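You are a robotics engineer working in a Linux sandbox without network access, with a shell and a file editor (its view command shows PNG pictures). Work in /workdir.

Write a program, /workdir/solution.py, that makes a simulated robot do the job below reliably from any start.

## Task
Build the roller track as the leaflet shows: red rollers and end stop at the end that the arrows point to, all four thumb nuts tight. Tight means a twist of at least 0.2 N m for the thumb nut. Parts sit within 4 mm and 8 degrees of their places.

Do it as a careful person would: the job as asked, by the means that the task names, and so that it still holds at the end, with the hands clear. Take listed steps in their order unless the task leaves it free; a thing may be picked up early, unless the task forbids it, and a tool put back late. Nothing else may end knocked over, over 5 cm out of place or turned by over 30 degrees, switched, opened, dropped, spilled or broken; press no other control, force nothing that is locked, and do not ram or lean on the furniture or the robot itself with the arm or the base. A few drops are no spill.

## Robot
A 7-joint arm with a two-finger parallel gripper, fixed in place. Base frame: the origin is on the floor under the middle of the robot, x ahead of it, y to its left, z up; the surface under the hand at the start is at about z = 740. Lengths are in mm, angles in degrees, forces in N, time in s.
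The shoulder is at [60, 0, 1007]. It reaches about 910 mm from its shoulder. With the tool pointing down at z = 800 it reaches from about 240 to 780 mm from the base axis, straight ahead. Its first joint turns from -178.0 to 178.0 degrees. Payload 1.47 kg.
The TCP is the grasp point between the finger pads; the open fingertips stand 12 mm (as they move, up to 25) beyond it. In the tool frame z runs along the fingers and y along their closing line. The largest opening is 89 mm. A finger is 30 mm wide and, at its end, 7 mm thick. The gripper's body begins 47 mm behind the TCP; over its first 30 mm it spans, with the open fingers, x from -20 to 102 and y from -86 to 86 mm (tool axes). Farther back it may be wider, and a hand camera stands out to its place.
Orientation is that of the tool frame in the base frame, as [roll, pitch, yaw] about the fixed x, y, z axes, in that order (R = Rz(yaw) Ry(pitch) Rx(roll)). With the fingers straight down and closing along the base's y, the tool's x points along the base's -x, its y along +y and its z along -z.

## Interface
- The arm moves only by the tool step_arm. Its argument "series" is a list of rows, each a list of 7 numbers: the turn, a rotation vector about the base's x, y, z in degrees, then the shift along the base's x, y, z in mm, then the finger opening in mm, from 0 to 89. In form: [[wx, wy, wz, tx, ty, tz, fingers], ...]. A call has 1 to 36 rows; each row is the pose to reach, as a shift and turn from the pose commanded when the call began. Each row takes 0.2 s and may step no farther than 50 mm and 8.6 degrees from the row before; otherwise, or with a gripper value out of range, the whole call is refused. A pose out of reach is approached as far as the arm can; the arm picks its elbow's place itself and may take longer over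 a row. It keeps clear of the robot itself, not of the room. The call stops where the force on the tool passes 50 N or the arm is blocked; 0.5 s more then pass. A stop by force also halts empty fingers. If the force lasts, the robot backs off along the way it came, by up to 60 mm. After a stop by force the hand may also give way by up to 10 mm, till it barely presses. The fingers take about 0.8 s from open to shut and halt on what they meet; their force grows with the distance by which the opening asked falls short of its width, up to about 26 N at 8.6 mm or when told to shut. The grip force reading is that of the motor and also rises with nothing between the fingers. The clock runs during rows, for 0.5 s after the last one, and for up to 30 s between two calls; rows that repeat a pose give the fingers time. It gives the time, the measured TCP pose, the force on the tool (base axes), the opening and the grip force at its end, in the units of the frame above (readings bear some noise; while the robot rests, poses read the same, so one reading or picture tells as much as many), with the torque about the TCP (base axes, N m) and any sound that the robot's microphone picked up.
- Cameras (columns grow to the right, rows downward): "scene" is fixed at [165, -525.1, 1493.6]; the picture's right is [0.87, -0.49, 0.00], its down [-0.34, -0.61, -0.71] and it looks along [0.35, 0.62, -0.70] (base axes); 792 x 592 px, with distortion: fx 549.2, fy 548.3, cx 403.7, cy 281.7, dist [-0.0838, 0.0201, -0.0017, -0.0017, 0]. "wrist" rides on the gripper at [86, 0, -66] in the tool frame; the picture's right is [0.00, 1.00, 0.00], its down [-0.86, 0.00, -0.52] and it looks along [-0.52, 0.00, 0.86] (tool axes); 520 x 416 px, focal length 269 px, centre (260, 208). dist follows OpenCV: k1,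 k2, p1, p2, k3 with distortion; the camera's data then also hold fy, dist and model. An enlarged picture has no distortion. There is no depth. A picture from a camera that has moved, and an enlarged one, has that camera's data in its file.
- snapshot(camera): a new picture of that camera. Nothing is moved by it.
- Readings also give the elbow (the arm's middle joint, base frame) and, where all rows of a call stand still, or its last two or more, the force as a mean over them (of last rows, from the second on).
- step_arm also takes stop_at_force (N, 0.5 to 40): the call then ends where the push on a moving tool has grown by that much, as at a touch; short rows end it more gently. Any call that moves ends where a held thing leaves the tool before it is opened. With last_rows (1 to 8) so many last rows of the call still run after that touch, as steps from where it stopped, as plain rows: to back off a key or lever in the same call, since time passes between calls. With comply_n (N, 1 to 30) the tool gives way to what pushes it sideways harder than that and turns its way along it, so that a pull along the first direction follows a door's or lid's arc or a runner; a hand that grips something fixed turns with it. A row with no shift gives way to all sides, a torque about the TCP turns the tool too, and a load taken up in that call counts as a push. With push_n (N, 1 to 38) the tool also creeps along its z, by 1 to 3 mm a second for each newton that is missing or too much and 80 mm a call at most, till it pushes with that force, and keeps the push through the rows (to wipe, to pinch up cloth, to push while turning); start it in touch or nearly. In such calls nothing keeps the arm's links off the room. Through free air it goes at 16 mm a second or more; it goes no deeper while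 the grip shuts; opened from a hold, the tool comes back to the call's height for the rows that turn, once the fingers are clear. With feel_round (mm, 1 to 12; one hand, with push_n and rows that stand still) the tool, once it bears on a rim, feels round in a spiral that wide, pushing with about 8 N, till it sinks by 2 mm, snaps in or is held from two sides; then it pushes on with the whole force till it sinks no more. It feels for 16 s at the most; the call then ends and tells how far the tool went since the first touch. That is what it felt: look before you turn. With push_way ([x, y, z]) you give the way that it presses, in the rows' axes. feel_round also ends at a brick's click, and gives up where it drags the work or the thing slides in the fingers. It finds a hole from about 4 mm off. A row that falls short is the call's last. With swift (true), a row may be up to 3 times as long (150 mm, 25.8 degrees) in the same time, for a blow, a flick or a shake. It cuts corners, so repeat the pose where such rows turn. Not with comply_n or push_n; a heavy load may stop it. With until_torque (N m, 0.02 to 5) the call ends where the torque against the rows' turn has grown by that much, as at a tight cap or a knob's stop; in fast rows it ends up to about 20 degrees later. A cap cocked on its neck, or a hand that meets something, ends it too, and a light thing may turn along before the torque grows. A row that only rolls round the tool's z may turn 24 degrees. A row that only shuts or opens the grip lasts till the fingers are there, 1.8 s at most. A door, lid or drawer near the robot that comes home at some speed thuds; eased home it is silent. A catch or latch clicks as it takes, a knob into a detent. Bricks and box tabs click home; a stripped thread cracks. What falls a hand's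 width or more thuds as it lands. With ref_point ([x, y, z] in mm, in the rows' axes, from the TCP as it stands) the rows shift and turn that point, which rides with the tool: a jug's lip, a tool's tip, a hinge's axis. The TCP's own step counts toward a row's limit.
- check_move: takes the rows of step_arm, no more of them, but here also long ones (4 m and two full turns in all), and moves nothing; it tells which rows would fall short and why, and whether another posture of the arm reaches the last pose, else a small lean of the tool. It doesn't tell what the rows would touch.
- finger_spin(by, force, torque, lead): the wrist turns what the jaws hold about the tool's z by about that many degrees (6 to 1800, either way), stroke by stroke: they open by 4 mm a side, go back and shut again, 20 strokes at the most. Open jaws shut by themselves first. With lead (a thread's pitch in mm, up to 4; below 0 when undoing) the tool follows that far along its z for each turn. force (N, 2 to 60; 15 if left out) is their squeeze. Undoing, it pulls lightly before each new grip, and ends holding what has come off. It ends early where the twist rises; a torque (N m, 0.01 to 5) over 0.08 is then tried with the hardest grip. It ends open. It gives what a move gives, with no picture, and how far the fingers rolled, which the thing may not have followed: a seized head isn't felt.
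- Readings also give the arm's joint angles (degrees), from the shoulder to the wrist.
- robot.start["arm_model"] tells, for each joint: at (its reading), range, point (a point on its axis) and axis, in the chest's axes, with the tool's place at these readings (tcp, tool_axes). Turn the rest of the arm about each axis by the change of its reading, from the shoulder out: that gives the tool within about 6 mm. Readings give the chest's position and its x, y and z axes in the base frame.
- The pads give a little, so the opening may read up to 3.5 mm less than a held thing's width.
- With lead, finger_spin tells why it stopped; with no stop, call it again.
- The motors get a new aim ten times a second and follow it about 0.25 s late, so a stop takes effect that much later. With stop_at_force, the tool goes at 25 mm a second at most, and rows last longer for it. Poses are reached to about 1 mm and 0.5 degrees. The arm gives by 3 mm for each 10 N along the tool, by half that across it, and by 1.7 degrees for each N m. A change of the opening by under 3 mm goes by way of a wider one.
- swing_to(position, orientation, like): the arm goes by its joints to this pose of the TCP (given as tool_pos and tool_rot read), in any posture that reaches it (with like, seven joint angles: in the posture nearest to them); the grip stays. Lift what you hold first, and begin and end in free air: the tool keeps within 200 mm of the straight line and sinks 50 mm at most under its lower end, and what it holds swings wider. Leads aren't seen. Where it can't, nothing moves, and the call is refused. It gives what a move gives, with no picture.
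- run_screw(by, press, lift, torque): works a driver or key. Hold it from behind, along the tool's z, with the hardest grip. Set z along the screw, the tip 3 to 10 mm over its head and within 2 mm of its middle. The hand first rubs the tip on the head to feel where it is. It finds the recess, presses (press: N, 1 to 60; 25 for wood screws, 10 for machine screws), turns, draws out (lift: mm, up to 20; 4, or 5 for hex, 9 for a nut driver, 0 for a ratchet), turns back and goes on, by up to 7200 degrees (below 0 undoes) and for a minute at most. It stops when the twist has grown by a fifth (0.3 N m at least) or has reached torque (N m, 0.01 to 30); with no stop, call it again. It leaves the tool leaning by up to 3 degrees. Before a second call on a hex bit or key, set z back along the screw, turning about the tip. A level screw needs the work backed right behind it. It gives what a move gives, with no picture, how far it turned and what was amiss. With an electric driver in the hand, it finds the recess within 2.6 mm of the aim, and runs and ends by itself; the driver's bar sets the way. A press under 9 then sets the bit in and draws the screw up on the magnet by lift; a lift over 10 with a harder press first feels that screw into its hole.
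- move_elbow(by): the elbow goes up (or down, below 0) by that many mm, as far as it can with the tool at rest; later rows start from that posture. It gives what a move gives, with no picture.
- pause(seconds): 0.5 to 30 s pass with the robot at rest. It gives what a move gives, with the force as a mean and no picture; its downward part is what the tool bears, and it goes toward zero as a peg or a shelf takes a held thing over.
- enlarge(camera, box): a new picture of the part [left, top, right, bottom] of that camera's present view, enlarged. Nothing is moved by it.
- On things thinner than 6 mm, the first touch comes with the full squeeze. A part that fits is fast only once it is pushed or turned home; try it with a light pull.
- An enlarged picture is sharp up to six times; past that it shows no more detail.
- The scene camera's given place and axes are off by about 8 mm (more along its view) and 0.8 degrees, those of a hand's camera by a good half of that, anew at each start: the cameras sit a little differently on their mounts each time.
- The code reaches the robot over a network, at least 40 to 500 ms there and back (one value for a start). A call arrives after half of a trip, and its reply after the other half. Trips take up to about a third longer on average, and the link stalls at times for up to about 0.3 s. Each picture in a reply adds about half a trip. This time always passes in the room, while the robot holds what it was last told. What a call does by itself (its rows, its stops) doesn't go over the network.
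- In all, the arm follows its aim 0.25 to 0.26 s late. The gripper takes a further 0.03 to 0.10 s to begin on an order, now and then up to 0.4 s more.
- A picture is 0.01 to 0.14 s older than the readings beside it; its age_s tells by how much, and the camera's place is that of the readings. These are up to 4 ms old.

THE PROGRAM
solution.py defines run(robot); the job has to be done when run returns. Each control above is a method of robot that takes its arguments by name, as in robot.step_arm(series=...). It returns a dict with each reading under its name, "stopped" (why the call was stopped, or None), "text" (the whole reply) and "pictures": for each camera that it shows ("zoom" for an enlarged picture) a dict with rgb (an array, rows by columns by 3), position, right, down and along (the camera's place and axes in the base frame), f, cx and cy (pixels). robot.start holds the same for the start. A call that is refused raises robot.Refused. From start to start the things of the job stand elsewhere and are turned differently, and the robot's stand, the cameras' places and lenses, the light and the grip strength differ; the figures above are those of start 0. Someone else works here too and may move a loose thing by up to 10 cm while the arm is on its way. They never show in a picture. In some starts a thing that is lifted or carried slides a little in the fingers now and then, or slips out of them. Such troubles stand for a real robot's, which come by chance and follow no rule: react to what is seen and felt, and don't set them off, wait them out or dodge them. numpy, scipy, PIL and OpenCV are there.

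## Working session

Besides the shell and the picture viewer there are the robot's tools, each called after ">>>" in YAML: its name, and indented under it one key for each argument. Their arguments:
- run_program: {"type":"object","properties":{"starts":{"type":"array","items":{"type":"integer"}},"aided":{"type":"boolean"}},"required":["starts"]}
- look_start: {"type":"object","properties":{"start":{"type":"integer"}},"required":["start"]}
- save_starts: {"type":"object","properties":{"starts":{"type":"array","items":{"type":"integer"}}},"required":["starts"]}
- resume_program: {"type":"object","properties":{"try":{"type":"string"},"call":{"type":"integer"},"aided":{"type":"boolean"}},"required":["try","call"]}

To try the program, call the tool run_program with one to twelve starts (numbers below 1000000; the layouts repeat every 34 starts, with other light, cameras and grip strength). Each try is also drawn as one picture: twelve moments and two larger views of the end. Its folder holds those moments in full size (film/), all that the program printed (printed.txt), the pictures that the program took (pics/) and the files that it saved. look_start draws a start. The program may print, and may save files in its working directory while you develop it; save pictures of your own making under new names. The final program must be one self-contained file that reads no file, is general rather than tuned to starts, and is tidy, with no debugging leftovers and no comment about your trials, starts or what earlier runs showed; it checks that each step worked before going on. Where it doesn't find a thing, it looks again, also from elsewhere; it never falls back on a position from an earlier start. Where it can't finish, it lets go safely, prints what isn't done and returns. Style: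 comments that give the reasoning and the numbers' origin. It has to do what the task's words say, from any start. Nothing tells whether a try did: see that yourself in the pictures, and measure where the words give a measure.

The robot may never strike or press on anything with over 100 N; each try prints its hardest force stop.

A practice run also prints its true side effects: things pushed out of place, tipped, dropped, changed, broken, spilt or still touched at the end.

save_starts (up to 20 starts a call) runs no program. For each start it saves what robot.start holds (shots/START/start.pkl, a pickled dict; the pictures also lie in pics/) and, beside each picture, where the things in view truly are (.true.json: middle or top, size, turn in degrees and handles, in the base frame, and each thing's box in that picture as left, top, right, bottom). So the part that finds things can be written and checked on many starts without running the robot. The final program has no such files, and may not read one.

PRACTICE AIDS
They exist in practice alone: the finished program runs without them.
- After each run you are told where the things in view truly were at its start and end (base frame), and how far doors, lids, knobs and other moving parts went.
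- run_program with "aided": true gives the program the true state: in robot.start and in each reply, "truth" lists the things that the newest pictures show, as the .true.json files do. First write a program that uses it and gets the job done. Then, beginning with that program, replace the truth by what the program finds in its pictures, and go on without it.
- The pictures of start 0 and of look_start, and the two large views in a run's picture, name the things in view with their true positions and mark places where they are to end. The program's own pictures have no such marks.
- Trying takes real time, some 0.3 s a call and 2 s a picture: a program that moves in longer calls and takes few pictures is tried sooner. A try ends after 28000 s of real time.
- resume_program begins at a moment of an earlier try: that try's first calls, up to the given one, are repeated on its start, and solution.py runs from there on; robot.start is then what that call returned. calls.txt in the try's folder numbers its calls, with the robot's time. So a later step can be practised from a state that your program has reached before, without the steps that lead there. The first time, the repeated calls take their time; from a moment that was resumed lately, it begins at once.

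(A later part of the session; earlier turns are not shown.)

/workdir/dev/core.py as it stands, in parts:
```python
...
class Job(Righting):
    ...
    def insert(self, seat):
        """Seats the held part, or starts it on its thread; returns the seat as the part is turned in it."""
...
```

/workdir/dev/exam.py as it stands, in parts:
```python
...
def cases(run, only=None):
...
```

```bash
cd /workdir; for s in 0 1; do echo "---- $s"; grep -E "^(=====|pinch|spot|examine|check|set down|TROUBLE)|stopped|sound|left the" runs/027_start$s/dev.log | cut -c1-200; done
```

```text
---- 0
===== drill guide bar 180 0.00 21
pinch 15.06 18 28 roll -51 -> [-90] lean 0.00 [ 0.    0.   34.13]
spot [610.  60. 750.] 92.59 lean 51.00 77
check guide bar 0.91 1.00 0.81 moved [-0.08 -0.18  0.59] [0.   0.   0.05] err [-0.2  0.6 -0.4 -0.1  0. ]
   #36 step_ [0.0, -0.0, -0.0, 0.0, 0.0, -14.0, 0.0] t 74.70 [583.7, 58.9, 778.4] [129.0, 0.1, 92.5] F [-0.1, 0.7, 0.2] g 18.10 25.90 stopped in row 11: the force
set down 0.12 18.10
examine guide bar [610.   60.  756.8] 4 4502 0.80 1.00 [605.13  59.72 758.62] 89.47 [ 0.1  1.1 -0.3 -0.3 90. ]
===== drill guide bar 180 89.47 53
pinch 6.70 16 26 roll -90 -> [-90] lean 0.53 [  0.   -20.06   8.  ]
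spot [620.  50. 750.] 92.59 lean 0.00 235
check guide bar 0.86 1.00 0.82 moved [-0.55 -0.1   0.19] [-0.    0.04 -0.  ] err [-0.   0.6 -0.2 -0.4 90. ]
   #63 step_ [0.0, 0.0, -0.0, 0.0, 0.0, -14.0, 0.0] t 118.10 [612.5, 49.8, 779.1] [-180.0, 0.0, 92.8] F [-1.3, 0.1, 0.9] g 16.00 26.30 stopped in row 10: the force
set down 0.29 16.00
examine guide bar [620.    50.   758.75] 4 4658 0.81 1.00 [619.92  50.3  758.54] 89.39 [-0.1  0.6 -0.3 -0.1 90. ]
===== drill guide bar 180 89.39 79
pinch 7.70 16 26 roll -90 -> [-90] lean 0.61 [  0.   -20.06   8.  ]
spot [620.  50. 750.] 92.59 lean 0.00 235
check guide bar 0.87 1.00 0.82 moved [-0.52 -0.12  0.29] [-0.    0.04 -0.  ] err [-0.3  0.1 -0.2 -0.1 90. ]
   #89 step_ [0.0, 0.0, -0.0, 0.0, 0.0, -14.0, 0.0] t 158.00 [612.0, 49.7, 778.9] [-179.8, -0.1, 92.4] F [0.0, -0.5, -0.1] g 16.00 26.70 stopped in row 11: the force
set down 0.09 16.00
examine guide bar [620.    50.   758.75] 4 4589 0.81 1.00 [619.63  50.55 758.54] 89.20 [-0.4  1.  -0.3  0.5 90. ]
===== drill guide bar 180 89.20 105
pinch 8.71 16 26 roll -90 -> [-90] lean 0.80 [  0.   -20.06   8.  ]
spot [620.  50. 750.] 92.59 lean 0.00 235
check guide bar 0.87 1.00 0.81 moved [-0.49 -0.14 -0.31] [-0.    0.04 -0.  ] err [-0.   0.5 -0.1  0.5 90. ]
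   #115 step_ [0.0, 0.0, -0.0, 0.0, 0.0, -14.0, 0.0] t 199.10 [612.5, 50.2, 778.0] [-179.9, 0.2, 92.5] F [-0.3, -1.1, 0.0] g 16.00 25.90 stopped in row 12: the force
set down -0.81 16.00
examine guide bar [620.    50.   758.75] 4 4588 0.81 1.00 [620.    50.58 758.41] 89.47 [ 0.   0.  -0.5  0.5 90. ]
===== drill guide bar 180 89.47 131
pinch 9.70 16 26 roll -90 -> [-90] lean 0.53 [  0.   -20.06   8.  ]
spot [620.  50. 750.] 92.59 lean 0.00 235
check guide bar 0.87 1.00 0.82 moved [-0.54 -0.13 -0.04] [-0.    0.01 -0.  ] err [ 0.1 -0.5 -0.3  0.5 90. ]
   #141 step_ [0.0, 0.0, -0.0, 0.0, 0.0, -14.0, 0.0] t 238.30 [612.3, 50.1, 778.6] [-179.8, 0.2, 92.5] F [0.1, -0.1, -0.3] g 16.10 25.50 stopped in row 11: the force
set down -0.21 16.10
examine guide bar [620.    50.   758.75] 4 4540 0.81 1.00 [620.04  51.67 758.54] 89.06 [ 0.1  1.1 -0.2  0.6 90. ]
===== drill guide bar 0 89.06 157
pinch -0.39 16 26 roll -39 -> [0] lean 0.94 [  0.   -25.06   8.  ]
spot [610.  60. 750.] -87.41 lean 51.00 66
check guide bar 0.88 1.00 0.82 moved [-0.15 -0.11  0.01] [-0.    0.03 -0.  ] err [ 0.1  0.9 -0.1  0.5 90. ]
   #173 step_ [0.0, 0.0, 0.0, 0.0, 0.0, -14.0, 0.0] t 289.70 [595.5, 58.9, 777.8] [-129.3, -0.1, -87.3] F [0.0, 0.7, 0.2] g 16.30 25.80 stopped in row 10: the force
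set down 0.31 16.30
examine guide bar [610.    60.   755.51] 4 4518 0.84 0.99 [605.74  60.33 749.76] 1.03 [-0.5  0.3 -0.2  0.   0. ]
===== drill end stop 180 0.00 190
pinch 16.71 24 34 roll -45 -> [-54] lean 10.00 [ 0.55  0.   36.14]
spot [510.  30. 740.] 92.59 lean 45.86 743
check end stop 0.88 0.73 1.00 moved [-0.15 -0.11  0.15] [ 0.    0.   -0.04] err [-0.4  0.6 -0.1  0.3  0. ]
   #200 step_ [-0.0, -0.0, -0.0, 0.0, 0.0, -14.0, 0.0] t 339.60 [485.3, 30.0, 772.7] [134.3, 7.1, 85.7] F [0.2, 1.0, 0.2] g 23.90 26.00 stopped in row 11: the force
set down 0.22 23.90
examine end stop [510.    30.   746.93] 4 391 0.15 0.42 [498.71  64.56 754.45] 77.69 [-2.9 34.2  4.6 18.4 90. ]
TROUBLE the end stop is not where it was left 217
examine end stop [492.04  78.48 765.  ] 4 395 0.19 0.54 [479.69  68.98 757.16] 98.11 [-2.6 39.3  3.8 22.  90. ]
examine end stop [493.47 -16.49 765.  ] 4 783 0.78 0.70 [500.97  31.22 752.02] 90.50 [-0.9  0.9 -0.1 -0.1 90. ]
===== drill tray sensor 180 0.00 248
pinch 10.47 24 34 roll 84 -> [90] lean 50.00 [ 0.   18.87 30.61]
spot [ 430. -150.  740.] -132.41 lean 34.00 5082
check tray sensor 0.80 1.00 1.00 moved [-0.16 -0.16  0.08] [0. 0. 0.] err [ -0.7   0.8  -0.3 -37.    0. ]
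   #258 step_ [0.0, -0.0, -0.0, 0.0, 0.0, -14.0, 0.0] t 450.60 [408.0, -130.7, 772.7] [-180.0, 33.9, 137.5] F [0.7, -0.2, 0.7] g 23.30 26.30 stopped in row 11: the force
set down 0.16 23.30
examine tray sensor [ 430.   -150.    750.58] 4 857 0.67 0.94 [ 426.97 -148.17  752.07] 90.96 [ 0.1  0.7 -0.2 -0.  90. ]
===== drill tray sensor 180 90.96 274
pinch -2.05 24 34 roll 153 -> [-180] lean 9.04 [ 0.   17.13  8.86]
spot [ 520. -370.  740.] -132.41 lean 53.00 7465
check tray sensor 0.76 0.44 1.00 moved [0.29 0.07 0.09] [ 0. -0.  0.] err [-0.2  0.5 -0.1 -0.  90. ]
   #284 step_ [0.0, 0.0, 0.0, 0.0, 0.0, -14.0, 0.0] t 500.20 [505.3, -357.5, 770.2] [-179.9, -53.0, -42.7] F [0.3, -0.3, 0.1] g 23.70 25.40 stopped in row 13: the force
set down -1.20 23.70
examine tray sensor [ 520.   -370.    771.52] 4 64 0.71 0.54 [ 507.1  -358.76  769.9 ] 178.90 [ -0.2   0.3   0.2 -27.9 180. ]
===== drill tray sensor 0 178.90 300
pinch 10.65 24 34 roll 111 -> [90] lean 48.90 [ 0.   11.15  0.2 ]
spot [ 500. -360.  740.] 62.59 lean 19.00 9982
check tray sensor 0.69 0.28 1.00 moved [ 0.04 -0.07 -0.02] [0. 0. 0.] err [ -0.1   0.2   0.2 -27.9 180. ]
TROUBLE the tray sensor is not where it was 303
examine tray sensor [ 496.88 -424.57  765.  ] 4 562 0.28 0.56 [ 513.13 -459.34  745.12] 51.78 [ -2.4 -92.6  -0.8  32.8 180. ]
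examine tray sensor [ 508.03 -341.22  765.  ] 4 42 0.71 0.54 [ 506.96 -358.63  770.04] 179.00 [ -0.3   0.4   0.3 -18.4 180. ]
---- 1
===== drill guide bar 90 0.00 21
pinch 2.21 18 28 roll -51 -> [-90] lean 0.00 [ 0.    0.   34.13]
spot [710. -10. 750.] 83.27 lean 51.00 6
check guide bar 0.90 1.00 0.81 moved [-0.55  0.91  0.01] [-0.   -0.   -0.01] err [-0.2 -0.3 -0.6 -0.3  0. ]
   #32 step_ [-0.0, 0.0, 0.0, 0.0, 0.0, -14.0, 0.0] t 71.10 [684.5, -6.7, 778.4] [129.1, 0.0, 83.1] F [-0.1, -0.7, 0.6] g 18.10 28.20 stopped in row 11: the force
set down 0.12 18.10
examine guide bar [710.  -10.  756.8] 4 5154 0.74 1.00 [707.17  -9.59 760.04] 101.23 [ 2.5 -1.1 -1.5  0.2 90. ]
===== drill guide bar 0 101.23 49
pinch 0.02 16 26 roll -39 -> [0] lean 11.23 [  0.   -25.06   8.  ]
spot [700.   0. 750.] -96.73 lean 51.00 6
check guide bar 0.80 1.00 0.83 moved [-5.07 -0.03  0.35] [0.   0.14 0.03] err [ 1.6 -6.  -1.5  0.1 90. ]
   #60 step_ [0.0, -0.0, 0.0, 0.0, 0.0, -14.0, 0.0] t 122.20 [686.3, 1.6, 777.9] [-129.0, 0.2, -96.8] F [0.1, 0.4, -0.3] g 17.00 27.70 stopped in row 11: the force
set down 0.41 17.00
examine guide bar [700.     0.   755.51] 4 4967 0.89 0.99 [697.87  -6.47 765.47] 178.05 [  0.3  -0.6 -10.5   0.2   0. ]
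===== drill guide bar 0 178.05 77
pinch 11.22 18 28 roll -138 -> [-90] lean 1.95 [ -0.     0.   -16.13]
spot [700. -10. 750.] -96.73 lean 42.00 13
check guide bar 0.89 1.00 0.81 moved [ 0.16 -0.08 -0.05] [-0.    0.    0.04] err [  0.4  -0.7 -10.5   0.1   0. ]
set down -4.68 18.30
examine guide bar [700.   -10.   771.89] 4 5106 0.75 1.00 [704.96 -10.49 760.04] 101.42 [ 2.3 -1.  -1.5  0.2 90. ]
===== drill guide bar 0 101.42 105
pinch 1.03 16 26 roll -39 -> [0] lean 11.42 [  0.   -25.06   8.  ]
spot [700.   0. 750.] -96.73 lean 51.00 6
check guide bar 0.78 1.00 0.83 moved [-5.6  -0.09  0.62] [-0.    0.08  0.02] err [ 1.  -6.5 -1.6  0.2 90. ]
   #116 step_ [0.0, -0.0, 0.0, 0.0, 0.0, -14.0, 0.0] t 220.30 [687.0, 2.1, 778.0] [-128.9, -0.2, -96.7] F [1.2, 0.5, 0.8] g 16.80 28.20 stopped in row 10: the force
set down 0.51 16.80
examine guide bar [700.     0.   755.51] 4 5069 0.89 0.99 [699.54  -6.83 765.7 ] 178.00 [ -0.   -0.9 -10.3   0.3   0. ]
===== drill guide bar 0 178.00 133
pinch 11.26 18 28 roll -141 -> [-90] lean 2.00 [ -0.     0.   -14.13]
spot [700. -40. 750.] -96.73 lean 39.00 13
check guide bar 0.89 1.00 0.81 moved [-0.31  0.13 -0.02] [-0.    0.    0.06] err [ -0.1  -0.6 -10.3   0.2   0. ]
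   #144 step_ [0.0, 0.0, 0.0, 0.0, 0.0, -14.0, 0.0] t 267.90 [691.3, -39.0, 778.7] [141.0, 0.0, 83.3] F [-1.0, 0.9, 0.5] g 18.00 27.90 stopped in row 14: the force
set down -4.90 18.00
examine guide bar [700.   -40.   772.62] 4 5362 0.89 1.00 [707.4  -40.75 765.81] 177.37 [ -0.   -0.8 -10.2   0.3   0. ]
===== drill guide bar 0 177.37 161
pinch 12.25 18 28 roll -138 -> [-90] lean 2.63 [ -0.     0.   -16.13]
spot [700. -10. 750.] -96.73 lean 42.00 13
check guide bar 0.89 1.00 0.81 moved [-0.15  0.18  0.1 ] [-0.    0.    0.01] err [ -0.2  -0.7 -10.3   0.3   0. ]
   #172 step_ [-0.0, 0.0, -0.0, 0.0, 0.0, -14.0, 0.0] t 314.20 [689.9, -8.7, 779.6] [138.1, 0.1, 83.1] F [-0.9, 0.1, 0.5] g 18.20 27.70 stopped in row 14: the force
set down -4.28 18.20
examine guide bar [700.   -10.   771.89] 4 5213 0.74 1.00 [706.03 -11.57 760.03] 101.54 [ 2.4 -1.1 -1.6  0.2 90. ]
===== drill sensor bridge 180 0.00 189
pinch 11.35 28 38 roll -51 -> [-90] lean 0.00 [ 0.    0.   63.96]
spot [610.  80. 740.] 83.27 lean 51.00 76
check sensor bridge 0.70 0.69 1.00 moved [ 0.49  0.51 -0.21] [-0.    0.    0.12] err [-0.1 -1.1 -0.6 -0.2  0. ]
   #199 step_ [-0.0, 0.0, 0.0, 0.0, 0.0, -14.0, 0.0] t 366.30 [561.0, 85.8, 790.7] [128.8, -0.2, 83.2] F [-0.9, 0.8, 0.1] g 28.20 28.10 stopped in row 12: the force
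set down -0.28 28.20
examine sensor bridge [610.    80.   750.72] 4 2946 0.75 0.99 [620.66  78.33 753.88] 90.19 [-0.  -0.6 -0.2  0.  90. ]
===== drill sensor bridge 180 90.19 216
pinch -0.07 18 28 roll 171 -> [-180] lean 29.81 [47.  32.8 10.3]
spot [590.  90. 740.] -111.73 lean 51.00 601
check sensor bridge 0.71 0.51 0.81 moved [-0.79 -0.42  0.99] [ 0.    0.23 -0.  ] err [-0.9  0.2 -0.6  0.2 90. ]
   #227 step_ [-0.0, -0.0, 0.0, 0.0, 0.0, -14.0, 0.0] t 420.50 [541.4, 59.4, 787.0] [-180.0, -50.9, -21.7] F [0.3, -0.1, 0.6] g 18.20 28.20 stopped in row 9: the force 
set down 0.80 18.20
examine sensor bridge [590.    90.   791.25] 4 3192 0.76 0.96 [582.5   93.18 789.75] 179.79 [ -0.4  -0.8  -0.1   0.3 180. ]
===== drill sensor bridge 0 179.79 243
pinch 12.75 18 28 roll 93 -> [90] lean 50.20 [47.   31.73  3.82]
spot [ 560. -450.  740.] 98.27 lean 37.00 55
check sensor bridge 0.72 0.93 0.94 moved [-0.06 -0.03  0.36] [-0.   -0.   -0.07] err [ -0.4  -0.8  -0.5   0.4 180. ]
   #253 step_ [-0.0, 0.0, 0.0, 0.0, 0.0, -14.0, 0.0] t 480.60 [558.5, -403.0, 785.9] [179.9, 37.0, -171.9] F [0.1, 0.4, 0.6] g 18.70 27.90 stopped in row 14: the force
set down -1.97 18.70
examine sensor bridge [ 560.   -450.    756.38] 4 2655 0.69 0.86 [ 560.25 -450.54  753.28] 89.66 [-0.2 -0.7 -0.6 -0.1 90. ]
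===== drill sensor bridge 0 89.66 269
pinch 4.17 18 28 roll 18 -> [0] lean 19.66 [47.   36.09 11.85]
spot [ 620. -430.  740.] 8.27 lean 52.00 110
check sensor bridge 0.73 0.67 1.00 moved [ 0.39  0.01 -0.45] [ 0.   -0.07 -0.  ] err [-0.7 -0.4 -0.6 -0.2 90. ]
   #279 step_ [-0.0, -0.0, 0.0, 0.0, 0.0, -14.0, 0.0] t 537.30 [662.8, -393.1, 767.4] [-179.8, -52.0, -81.9] F [-0.6, -0.8, 0.7] g 18.00 27.40 stopped in row 12: the force
set down 0.71 18.00
examine sensor bridge [ 620.   -430.    744.26] 4 3337 0.32 0.71 [ 618.77 -428.06  749.65] 1.71 [ 0.4 -0.6  9.5  0.4  0. ]
TROUBLE the sensor bridge is not where it was left 295
examine sensor bridge [ 624.02 -432.19  765.  ] 4 3581 0.65 0.88 [ 619.76 -431.86  740.47] 4.81 [ 0.4 -2.8  0.2  0.6  0. ]
===== drill tray sensor 90 0.00 314
pinch -2.39 24 34 roll 84 -> [90] lean 50.00 [ 0.   18.87 30.61]
spot [520. -40. 740.] -126.73 lean 34.00 1802
check tray sensor 0.79 1.00 1.00 moved [-0.18  0.7   0.04] [ 0. -0.  0.] err [  0.1  -1.   -0.5 -27.    0. ]
   #338 step_ [0.0, -0.0, 0.0, 0.0, 0.0, -14.0, 0.0] t 653.20 [497.6, -22.4, 772.2] [-179.9, 34.0, 143.5] F [-0.4, 0.8, -0.1] g 24.10 28.20 stopped in row 11: the force
set down -0.34 24.10
examine tray sensor [520.   -40.   750.58] 4 863 0.68 0.94 [518.92 -38.34 751.87] 90.87 [ 0.2 -0.5 -0.4 -0.  90. ]
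===== drill tray sensor 0 90.87 354
pinch -2.48 24 34 roll 6 -> [0] lean 50.87 [ 0.   18.59 29.71]
spot [500.  20. 740.] 83.27 lean 34.00 2599
check tray sensor 0.56 1.00 1.00 moved [-0.05 -0.03 -0.12] [ 0. -0. -0.] err [ 0.3 -0.5 -0.4 -0.  90. ]
   #378 step_ [-0.0, -0.0, 0.0, 0.0, 0.0, -14.0, 0.0] t 716.50 [485.6, 21.4, 772.0] [-179.9, 33.8, 173.4] F [-0.3, -0.4, 0.8] g 23.60 28.00 stopped in row 11: the force
set down -0.29 23.60
examine tray sensor [500.   20.  740.8] 4 1243 0.82 0.90 [501.36  19.14 739.59] 0.61 [  0.2  -0.8  -0.7 -33.5   0. ]
```

```bash
cd /workdir; sed -n 225,405p src/p3_vision.py
```

```text
        step = np.zeros(12)
        for _ in range(5):
            # Neighbouring samples share their errors, so ten count as one.
            weights = 0.1 / (1 + ((gaps - rows @ step) / widths) ** 2) ** 2
            step = np.linalg.solve(rows.T @ (weights[:, None] * rows) + np.diag(spread ** -2.0),
                                   rows.T @ (weights * gaps) - total / spread ** 2)
        total += step
        pose = moved(pose, step[:6])
        if np.any(mount_freedom):
            eyes.mount_error = moved(eyes.mount_error, step[6:])
    return pose


def edge_score(views, shape, pose, others=(), blur=0.3):
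    """Near 1 where all the edges in sight are in the pictures, near 0 where they are not."""
    traces = traces_of(views, shape, pose, others)
    return float(sum(t.agreement(pose, np.zeros((1, 6)), blur)[0] for t in traces) / max(1, sum(len(t.points) for t in traces)))


def evidence(views, shape, pose, others):
    """As edge_score, but summed, so that of two good fits the one that explains more edges wins."""
    traces = traces_of(views, shape, pose, others)
    return sum(t.agreement(pose, np.zeros((1, 6)), 0.3)[0] - 0.3 * len(t.points) for t in traces)


def judge(views, shape, pose, others=()):
    """How well edges and colour agree with the part being there (each up to 1), and the share in sight."""
    core = apply(pose, shape.core)
    seen = np.array([view.shows(core, others) for view in views])
    colour = SHADED[shape.colour] if shape is BRIDGE and tilt_of(pose) > 10 else shape.colour
    colours = np.array([view.sample(view.coloured(colour), view.project(core)) for view in views])
    return edge_score(views, shape, pose, others), float((colours[seen] > 0).sum() / max(1, seen.sum())), float(seen.any(0).mean())


def blobs(views, shape, rest, centre, radius, most):
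    """Poses, best first, at which the part's outline covers its colour and little else.

    Rest is the part's pose lying at the origin's x and y. The pictures are mapped onto the level of
    the part's middle, where its outline has its true size.
    """
    cell = 3.0
    core = apply(rest, shape.core)
    xs, ys = (np.arange(c - radius, c + radius, cell) for c in centre[:2])
    plane = grid(xs, ys, [core[:, 2].mean()]).reshape(len(xs), len(ys), 3)
    maps = np.array([view.sample(view.coloured(shape.colour), view.project(plane)) for view in views])
    level = maps.sum(0) / np.maximum(np.abs(maps).sum(0), 1)
    corners = apply(rest, shape.hull if shape is not LEAFLET else grid([-210, 210], [0, 60], [0]))[:, :2]
    low, high = corners.min(0), corners.max(0)
    if shape in ROLLERS:
        low[0], high[0] = -36, 36
    half = int(np.linalg.norm(np.maximum(-low, high) + 14) / cell) + 1
    cells = grid(*[np.arange(-half, half + 1) * cell] * 2, [0])
    if shape is LEAFLET:
        yaws = np.arange(-126, -53, 3)
    elif shape in ROUND:
        yaws = [0]
    else:
        yaws = np.arange(0, 180, 2.5 if high[0] > 100 else 6)
    scores = []
    for yaw in yaws:
        local = apply(flat(0, 0, 0, -yaw), cells)[:, :2]
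        outside = np.maximum(low - local, local - high).max(1)
        if len(yaws) == 1:
            outside = np.linalg.norm(local, axis=1) - high[0]
        inner, outer = outside < -1.5, (outside > 5) & (outside < 14)
        if shape is LEAFLET:
            outer &= local[:, 1] < 15
        kernel = (inner / inner.sum() - outer / outer.sum()) / 2
        scores.append(cv2.filter2D(level, -1, kernel.reshape(2 * half + 1, -1), borderType=cv2.BORDER_CONSTANT))
    scores = np.array(scores)
    best, which = scores.max(0), scores.argmax(0)
    poses = []
    while len(poses) < most and best.max() > 0.25:
        i, j = np.unravel_index(best.argmax(), best.shape)
        spot = flat(xs[i], ys[j], 0, yaws[which[i, j]])
        poses.append(spot @ rest)
        near = np.abs(apply(inv(spot), plane)[..., :2])
        best[(near < (0.8 * (high - low)).clip(20)).all(2)] = 0
    return poses


def cloud(views, shape, spot, floor, things, allowed):
    """The lump of space near a spot that has the part's colour from all sides."""
    size = np.linalg.norm(shape.high - shape.low)
    cell, half = (2.0 if shape in ROUND else 3.0), 0.6 * size + 35
    axes = [np.arange(c - half, c + half, cell) for c in spot[:2]] + [np.arange(floor + 1, floor + 110, cell)]
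    points = grid(*axes)
    votes = np.array([view.sample(view.unexplained(shape.colour, things), view.project(points), cv2.INTER_NEAREST) for view in views])
    likely = np.flatnonzero(((votes > 0).sum(0) >= 2) & allowed(points))
    votes = votes[:, likely] * [view.shows(points[likely], things) for view in views]
    solid = np.zeros(len(points), bool)
    solid[likely] = (votes > 0).sum(0) - 2.5 * (votes < 0).sum(0) > 1.2
    solid = solid.reshape([len(axis) for axis in axes])
    lumps = (ndimage.label(ndimage.binary_dilation(solid, iterations=2))[0] * solid).ravel()
    # Voxels count the more, the more views agree on them and the nearer they are to the spot.
    weights = np.zeros(len(points))
    weights[likely] = votes.sum(0).clip(0) ** 2 * np.exp(-2 * (np.linalg.norm((points[likely] - spot)[:, :2], axis=1) / half) ** 2)
    return points[lumps == np.bincount(lumps, weights, minlength=2)[1:].argmax() + 1]


def fit_anyhow(views, shape, lump, others, floor):
    """The part's pose in a lump of its colour, whichever way up it lies."""
    middle, starts = lump.mean(0), []
    if shape in ROUND:
        # Directions of the axis about 20 degrees apart, in a spiral over the sphere.
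        turns = [flat(0, 0, 0, 137.5 * i) @ frame(turn=(np.degrees(np.arccos(z)), 0, 0)) for i, z in enumerate(np.linspace(1, -1, 100))]
        spans, step = (6, 6, 6, 0, 0, 0), 2
    else:
        axis = np.linalg.eigh(np.cov(lump.T))[1][:, -1]
        middle = middle + axis * np.percentile((lump - middle) @ axis, (1, 99)).mean()
        along = flat(0, 0, 0, np.degrees(np.arctan2(axis[1], axis[0]))) @ frame(turn=(0, -np.degrees(np.arcsin(axis[2])), 0))
        turns = [along @ frame(turn=(roll, 0, 0)) for roll in ((0,) if shape in ROLLERS else range(0, 360, 15))]
        spans, step = ((0, 7, 7, 0, 2, 2) if shape in (RAIL, BAR) else (7, 7, 7, 0, 6, 6)), 2.5
    for turn in turns:
        pose = search(views, shape, frame(middle) @ turn @ frame(-(shape.low + shape.high) / 2), spans, others, step)
        starts.append((edge_score(views, shape, pose, others, 1.0), pose))
    fits = []
    freedom = (4, 4, 4, 8 * (shape not in ROLLERS), 8, 8 * (shape not in ROUND))
    for _, pose in sorted(starts, key=lambda start: -start[0])[:8]:
        pose = refine(views, shape, pose, freedom, others, (3, 2))
        if shape in (RAIL, BAR):
            pose = search(views, shape, pose, (40, 0, 0, 0, 0, 0), others)
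        fits.append(refine(views, shape, pose, freedom, others))

    def possible(pose):
        """No part reaches into the table or into another thing."""
        return min([apply(pose, shape.hull)[:, 2].min() - floor] + [clearance(shape, pose, *other, 1) for other in others]) > -4

    log("  fits", [(round(tilt_of(p)), possible(p), round(evidence(views, shape, p, others)), round(edge_score(views, shape, p, others), 2)) for p in fits])  #dbg
    likely = [pose for pose in fits if possible(pose) and edge_score(views, shape, pose, others) > 0.2]
    return max(likely or fits, key=lambda pose: evidence(views, shape, pose, others))


def along_arrows(views, base):
    """The base's pose, turned if need be so that its x runs the way the arrows point."""
    barbs = grid([33, 35, 37, 39], [-70.3, -60.7, 60.7, 70.3], [PLATE_TOP])
    ways = [base, base @ flat(0, 0, 0, 180)]
    yellow = [sum(view.sample(view.coloured("yellow"), view.project(apply(way, barbs))).sum() for view in views)
              for way in ways]
    log("arrows", yellow)  #dbg
    return ways[int(np.argmax(yellow))]


class Eyes:
    def __init__(self):
        self.mount_error = np.eye(4)
        self.calibrated = False
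        self.table_colour = None

    def learn_table_colour(self, views, table):
        """The table is the commonest colour on the work surface in front of the robot."""
        points = grid(np.arange(400, 760, 6), np.arange(-450, 450, 6), [table])
        colours = np.vstack([view.sample(view.rgb, view.project(points))[view.shows(points)] for view in views])
        tones = -np.diff(np.log(colours + 8), axis=1)
        counts, a, b = np.histogram2d(*tones.T, bins=np.arange(-1, 1, 0.02))
        i, j = np.unravel_index(cv2.GaussianBlur(counts, (0, 0), 1).argmax(), counts.shape)
        self.table_colour = np.median(colours[np.linalg.norm(tones - (a[i] + 0.01, b[j] + 0.01), axis=1) < 0.04], 0)

    def calibrate(self, views, base):
        """Finds the camera's error on its mount, and the base's pose, from views of the base.

        The error shifts the base by up to 15 mm in a picture, more than lies between neighbouring
        edges. So each view is first fitted alone, and these fits give the start for the joint one.
        """
        marks = grid([-120, 0, 120], [-60, 60], [PLATE_TOP])
        seen = []
        for view in views:
            alone = search([view], BASE, base, (18, 18, 12, 0, 0, 2), step=3)
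            alone = refine([view], BASE, alone, (5, 5, 5, 1, 1, 1), reaches=(4, 3, 2, 1.5))
            seen.append(view.project(apply(alone, marks)))

        def misfit(x):
            self.mount_error = frame(x[4:7], x[7:])
            points = apply(base @ flat(*x[:4]), marks)
            gaps = [(view.project(points) - pixels).ravel() * 250 / view.f for view, pixels in zip(views, seen)]
            return np.r_[np.concatenate(gaps), x[2] / 3, x[4:] / MOUNT_SPREAD]

        x = least_squares(misfit, np.zeros(10), loss="soft_l1").x
        self.mount_error = frame(x[4:7], x[7:])
        return refine(views, BASE, base @ flat(*x[:4]), (5, 5, 1, 0, 0, 1), reaches=(2.5, 2, 1.5, 1, 0.7, 0.7),
                      mount_freedom=MOUNT_SPREAD)
```

```bash
cd /workdir; for s in 2 3; do echo "---- $s"; grep -E "^(=====|pinch|spot|examine|check|set down|TROUBLE|  fits)|stopped|sound|left the" runs/027_start$s/dev.log | grep -v -- "-14.0, 0.0\]" | cut -c1-230 | awk '/drill/{n++} {print}' | tail -n +$([ $s = 2 ] && echo 13 || echo 13); done; grep "  fits" runs/027_start1/dev.log | head -2;  python3 dev/exam.py 027_start0:217 027_start2 2>&1 | grep -v fits | tail -12
```

```text
---- 2
  fits [(89, np.True_, 311, 0.63), (89, np.True_, 311, 0.63), (90, np.True_, 224, 0.53), (65, np.False_, 143, 0.42), (108, np.False_, 97, 0.4), (118, np.True_, 94, 0.39), (89, np.True_, 311, 0.63), (90, np.True_, 224, 0.53)]
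examine notched rail [660.    0.  758.9] 4 9146 0.63 0.94 [661.28  -1.07 758.61] 89.28 [ 0.2 -0.7 -0.2  0.3 90. ]
===== drill notched rail 180 89.28 75
pinch 7.71 30 40 roll -90 -> [-90] lean 0.73 [  0.  -19.9  15. ]
spot [660.   0. 750.] -88.93 lean 0.00 97
check notched rail 0.74 1.00 0.83 moved [-0.21  0.22  0.12] [ 0.   -0.03  0.  ] err [ 0.3 -0.5 -0.4  0.3 90. ]
set down -0.10 30.10
  fits [(90, np.True_, 304, 0.62), (90, np.True_, 304, 0.62), (90, np.True_, 221, 0.53), (65, np.False_, 180, 0.45), (108, np.False_, 74, 0.38), (116, np.False_, 111, 0.41), (90, np.True_, 304, 0.62), (90, np.True_, 221, 0.53)]
examine notched rail [660.    0.  758.9] 4 8960 0.62 0.94 [660.98  -0.59 758.45] 89.60 [ 0.9 -0.3 -0.4  0.2 90. ]
===== drill notched rail 180 89.60 101
pinch 8.70 30 40 roll -90 -> [-90] lean 0.41 [  0.  -19.9  15. ]
spot [660.   0. 750.] -88.93 lean 0.00 97
check notched rail 0.74 1.00 0.83 moved [-0.19  0.08  0.19] [ 0.   -0.02  0.  ] err [ 1.1 -0.1 -0.5  0.2 90. ]
   #109 swing  t 236.90 [675.0, -0.3, 848.2] [-179.4, -0.2, -88.8] F [-0.6, 0.4, 0.1] g 0.40 22.00 stopped: the held thing left the tool; the commanded pose is now the measured one
TROUBLE stopped on the way 109
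  fits [(90, np.True_, 303, 0.62), (90, np.True_, 303, 0.62), (68, np.True_, 201, 0.47), (89, np.True_, 208, 0.52), (90, np.True_, 303, 0.62), (89, np.True_, 208, 0.52), (89, np.True_, 208, 0.52), (111, np.True_, 105, 0.4)]
examine notched rail [674.92  29.39 765.  ] 4 7379 0.62 0.90 [661.43  -1.97 758.96] 90.39 [ 0.3 -0.7 -0.1  0.2 90. ]
===== drill thumb nut 90 0.00 130
pinch -0.00 26 36 roll 81 -> [90] lean 50.00 [ 0.   14.28 28.21]
spot [480. 210. 740.] -73.93 lean 31.00 4892
check thumb nut 0.78 1.00 1.00 moved [ 0.63 -1.41 -0.04] [-0.  0.  0.] err [nan nan nan nan]
set down -0.33 25.10
  fits [(90, np.True_, 147, 0.62), (154, np.False_, -27, 0.24), (178, True, -15, 0.27), (170, np.True_, -39, 0.21), (147, np.False_, -34, 0.22), (90, np.True_, 149, 0.63), (136, np.False_, -52, 0.19), (143, np.False_, -26, 0.24)]
examine thumb nut [480.   210.   751.41] 4 754 0.62 0.96 [478.98 208.63 751.86] 90.00 [nan nan nan nan]
===== drill thumb nut 0 90.00 156
pinch -0.92 26 36 roll 27 -> [0] lean 51.62 [ 0.   22.37 18.99]
spot [470. 200. 740.] 136.07 lean 13.00 9513
check thumb nut 0.45 1.00 1.00 moved [ 0.01 -0.05 -0.4 ] [ 0. -0. -0.] err [nan nan nan nan]
TROUBLE the thumb nut is not where it was 159
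  fits [(90, np.True_, 120, 0.57), (137, np.False_, -21, 0.26), (129, np.True_, -5, 0.29), (158, np.False_, -25, 0.25), (167, True, -22, 0.25), (90, np.True_, 121, 0.57), (126, np.True_, -7, 0.28), (178, True, -19, 0.26)]
examine thumb nut [472.18 200.08 765.  ] 4 778 0.57 0.96 [478.93 208.78 751.94] 89.64 [nan nan nan nan]
===== drill end stop 90 0.00 180
pinch 3.85 24 34 roll -45 -> [-54] lean 10.00 [-0.55  0.   36.14]
spot [450. -80. 740.] 91.07 lean 45.86 570
check end stop 0.87 0.97 1.00 moved [ 0.95  0.42 -0.02] [ 0.   -0.    0.06] err [ 0.6 -0.3 -0.3  0.4  0. ]
set down 0.82 23.90
  fits [(1, True, 261, 0.82), (91, np.True_, 315, 0.78), (89, np.True_, 297, 0.75), (74, np.True_, 187, 0.6), (1, True, 261, 0.82), (102, np.True_, 176, 0.57), (18, np.True_, 114, 0.53), (72, np.False_, 113, 0.48)]
examine end stop [450.   -80.   746.93] 4 619 0.78 0.66 [441.35 -81.31 751.51] 90.69 [ 0.5 -0.7 -0.6  0.2 90. ]
===== drill end stop 0 90.69 223
pinch -0.68 20 30 roll -39 -> [0] lean 0.70 [  0.  -26.2  10. ]
spot [440. -90. 740.] -88.93 lean 51.00 324
check end stop 0.85 0.43 1.00 moved [0.13 0.   0.01] [-0.   -0.02 -0.  ] err [ 0.5 -0.6 -0.6  0.2 90. ]
set down -0.33 20.00
  fits [(0, np.True_, 276, 0.85), (89, np.True_, 324, 0.79), (1, np.True_, 276, 0.85), (91, np.True_, 306, 0.76), (77, np.False_, 180, 0.57), (103, np.False_, 174, 0.56), (69, np.False_, 146, 0.55), (0, np.True_, 276, 0.85)]
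examine end stop [440.   -90.   746.17] 4 1310 0.79 0.84 [448.43 -90.99 749.2 ] 89.33 [ 0.6 -0.4 -0.7  0.1  0. ]
===== drill end stop 0 89.33 250
pinch 0.32 20 30 roll -39 -> [0] lean 0.67 [  0.  -26.2  10. ]
spot [460. -90. 740.] -73.93 lean 51.00 317
check end stop 0.87 0.97 1.00 moved [-0.22 -0.15  0.19] [ 0.    0.13 -0.  ] err [ 0.4 -0.6 -0.5 -0.   0. ]
TROUBLE missed the end stop 255
  fits [(1, np.True_, 279, 0.85), (90, np.True_, 319, 0.78), (90, np.True_, 312, 0.77), (12, np.True_, 179, 0.66), (76, np.False_, 217, 0.63), (104, np.False_, 191, 0.59), (1, np.True_, 279, 0.85), (90, np.True_, 320, 0.79)]
examine end stop [441.11 -98.17 765.  ] 4 1416 0.79 0.90 [448.61 -91.04 749.62] 90.40 [ 0.8 -0.4 -0.5  0.1  0. ]
examine thumb nut [374.21 -91.25 765.  ] nothing
examine thumb nut [380.14  87.51 765.  ] nothing
examine thumb nut [ 466.8 -344.4  765. ] nothing
  fits [(89, np.True_, 140, 0.61), (89, np.True_, 141, 0.61), (130, np.True_, 3, 0.31), (159, np.False_, -34, 0.23), (137, np.False_, -32, 0.23), (177, True, -10, 0.28), (125, np.False_, -20, 0.25), (168, True, -22, 0.25)]
examine thumb nut [471.59 200.38 765.  ] 4 780 0.61 0.96 [479.04 208.59 751.98] 89.49 [nan nan nan nan]
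---- 3
  fits [(0, np.True_, 476, 0.76), (7, np.True_, 469, 0.71), (180, np.True_, 265, 0.67), (0, np.True_, 476, 0.76), (25, np.True_, 237, 0.5), (172, np.True_, 263, 0.62), (82, True, 249, 0.51), (118, np.True_, 97, 0.39)]
examine notched rail [640.   120.   754.45] 4 9945 0.76 1.00 [637.39 120.84 750.05] 0.04 [-0.6  0.8 -0.1 -0.2  0. ]
===== drill thumb nut 180 0.00 80
pinch 12.85 26 29 roll 81 -> [90] lean 50.00 [ 0.   14.28 28.21]
spot [ 540. -330.  740.] -110.45 lean 31.00 2467
check thumb nut 0.84 1.00 1.00 moved [ 0.41 -0.78 -0.01] [-0. -0.  0.] err [nan nan nan nan]
   #84 step_ [-0.0, -0.0, 0.0, -11.5, -20.8, -19.3, 29.0] t 205.60 [517.0, 199.0, 781.6] [-179.1, -49.9, -120.5] F [0.3, -1.0, 0.3] g 29.20 0.10 stopped in row 5: the force 
TROUBLE the fingers met something 84
  fits [(1, np.True_, 191, 0.78), (1, np.True_, 200, 0.81), (1, np.True_, 181, 0.76), (1, np.True_, 171, 0.73), (1, np.True_, 193, 0.79), (1, np.True_, 182, 0.76), (1, np.True_, 200, 0.8), (1, np.True_, 172, 0.73)]
examine thumb nut [502.2  177.51 765.  ] 4 871 0.78 1.00 [502.71 172.81 739.82] 0.74 [nan nan nan nan]
===== drill sensor bridge 90 0.00 105
pinch -1.51 28 38 roll -51 -> [-90] lean 0.00 [ 0.    0.   63.96]
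spot [540.  10. 740.] 99.55 lean 51.00 841
check sensor bridge 0.77 0.67 1.00 moved [-0.55 -0.68 -0.2 ] [-0.    0.   -1.08] err [-0.1  0.5 -0.6 -0.7  0. ]
set down -0.18 27.90
  fits [(90, np.True_, 407, 0.74), (78, np.False_, 69, 0.38), (95, np.True_, 202, 0.53), (115, np.False_, 15, 0.32), (90, np.True_, 87, 0.39), (63, np.False_, -39, 0.26), (46, np.False_, -32, 0.26), (131, np.False_, -87, 0.21)]
examine sensor bridge [540.    10.   750.72] 4 2358 0.74 0.95 [545.63  11.02 753.47] 89.72 [-0.9  0.1 -0.4  0.2 90. ]
===== drill sensor bridge 0 89.72 145
pinch -0.19 18 28 roll 9 -> [0] lean 29.72 [47.  32.8 29.7]
spot [520. -30. 740.] 99.55 lean 51.00 1849
check sensor bridge 0.62 1.00 1.00 moved [-0.06 -0.1  -0.94] [0.   0.27 0.  ] err [ 0.   0.2 -0.5  0.4 90. ]
set down -0.92 18.20
  fits [(0, np.True_, 358, 0.73), (6, np.True_, 208, 0.57), (15, np.True_, -93, 0.19), (25, True, -6, 0.29), (177, True, -118, 0.17), (29, True, -125, 0.15), (72, True, -40, 0.26), (45, True, -129, 0.15)]
examine sensor bridge [520.   -30.   742.16] 4 3511 0.73 1.00 [515.31 -29.87 739.58] 0.45 [-0.9  0.1 -0.6 -0.5  0. ]
  fits [(89, np.True_, 431, 0.81), (101, np.True_, 434, 0.74), (79, np.True_, 394, 0.7), (92, np.True_, 355, 0.72), (101, np.True_, 435, 0.74), (89, np.True_, 431, 0.81), (162, np.False_, 318, 0.61), (179, np.False_, 317, 0.61)]
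  fits [(1, np.True_, 456, 0.84), (1, np.True_, 456, 0.84), (1, np.True_, 456, 0.84), (178, np.True_, 458, 0.89), (2, np.True_, 456, 0.83), (86, np.True_, 257, 0.58), (111, np.True_, 302, 0.59), (69, np.True_, 295, 0.58)]
027_start0 217 end stop 391 (0.15 0.42 1.00) [498.71  64.56 754.45] tilt 77.69 [-2.9 34.2  4.6 18.4 90. ] 7.6s
027_start2 277 end stop 1416 (0.79 0.90 1.00) [448.61 -91.04 749.62] tilt 90.40 [ 0.8 -0.4 -0.5  0.1  0. ] 6.6s
027_start2 289 thumb nut nothing
027_start2 301 thumb nut nothing
027_start2 313 thumb nut nothing
027_start2 325 thumb nut 780 (0.61 0.96 1.00) [479.04 208.59 751.98] tilt 89.49 [nan nan nan nan] 4.6s
```

```bash
cd /workdir; python3 - <<'E'
import sys; sys.path.insert(0,'dev')
from exam import *
rows=[]
for run,ns in (('027_start0',[217]),('027_start2',[223,250]),('027_start0',[300])):
    for n,job,shape,spot,views in cases(run,ns):
        rows.append(np.hstack([cv2.resize(v.rgb.clip(0,255).astype('u1'),(390,312),interpolation=cv2.INTER_AREA) for v in views[:4]]))
cv2.imwrite('/tmp/z.png',np.vstack(rows)[...,::-1])
E
```

```text
(no output)
```

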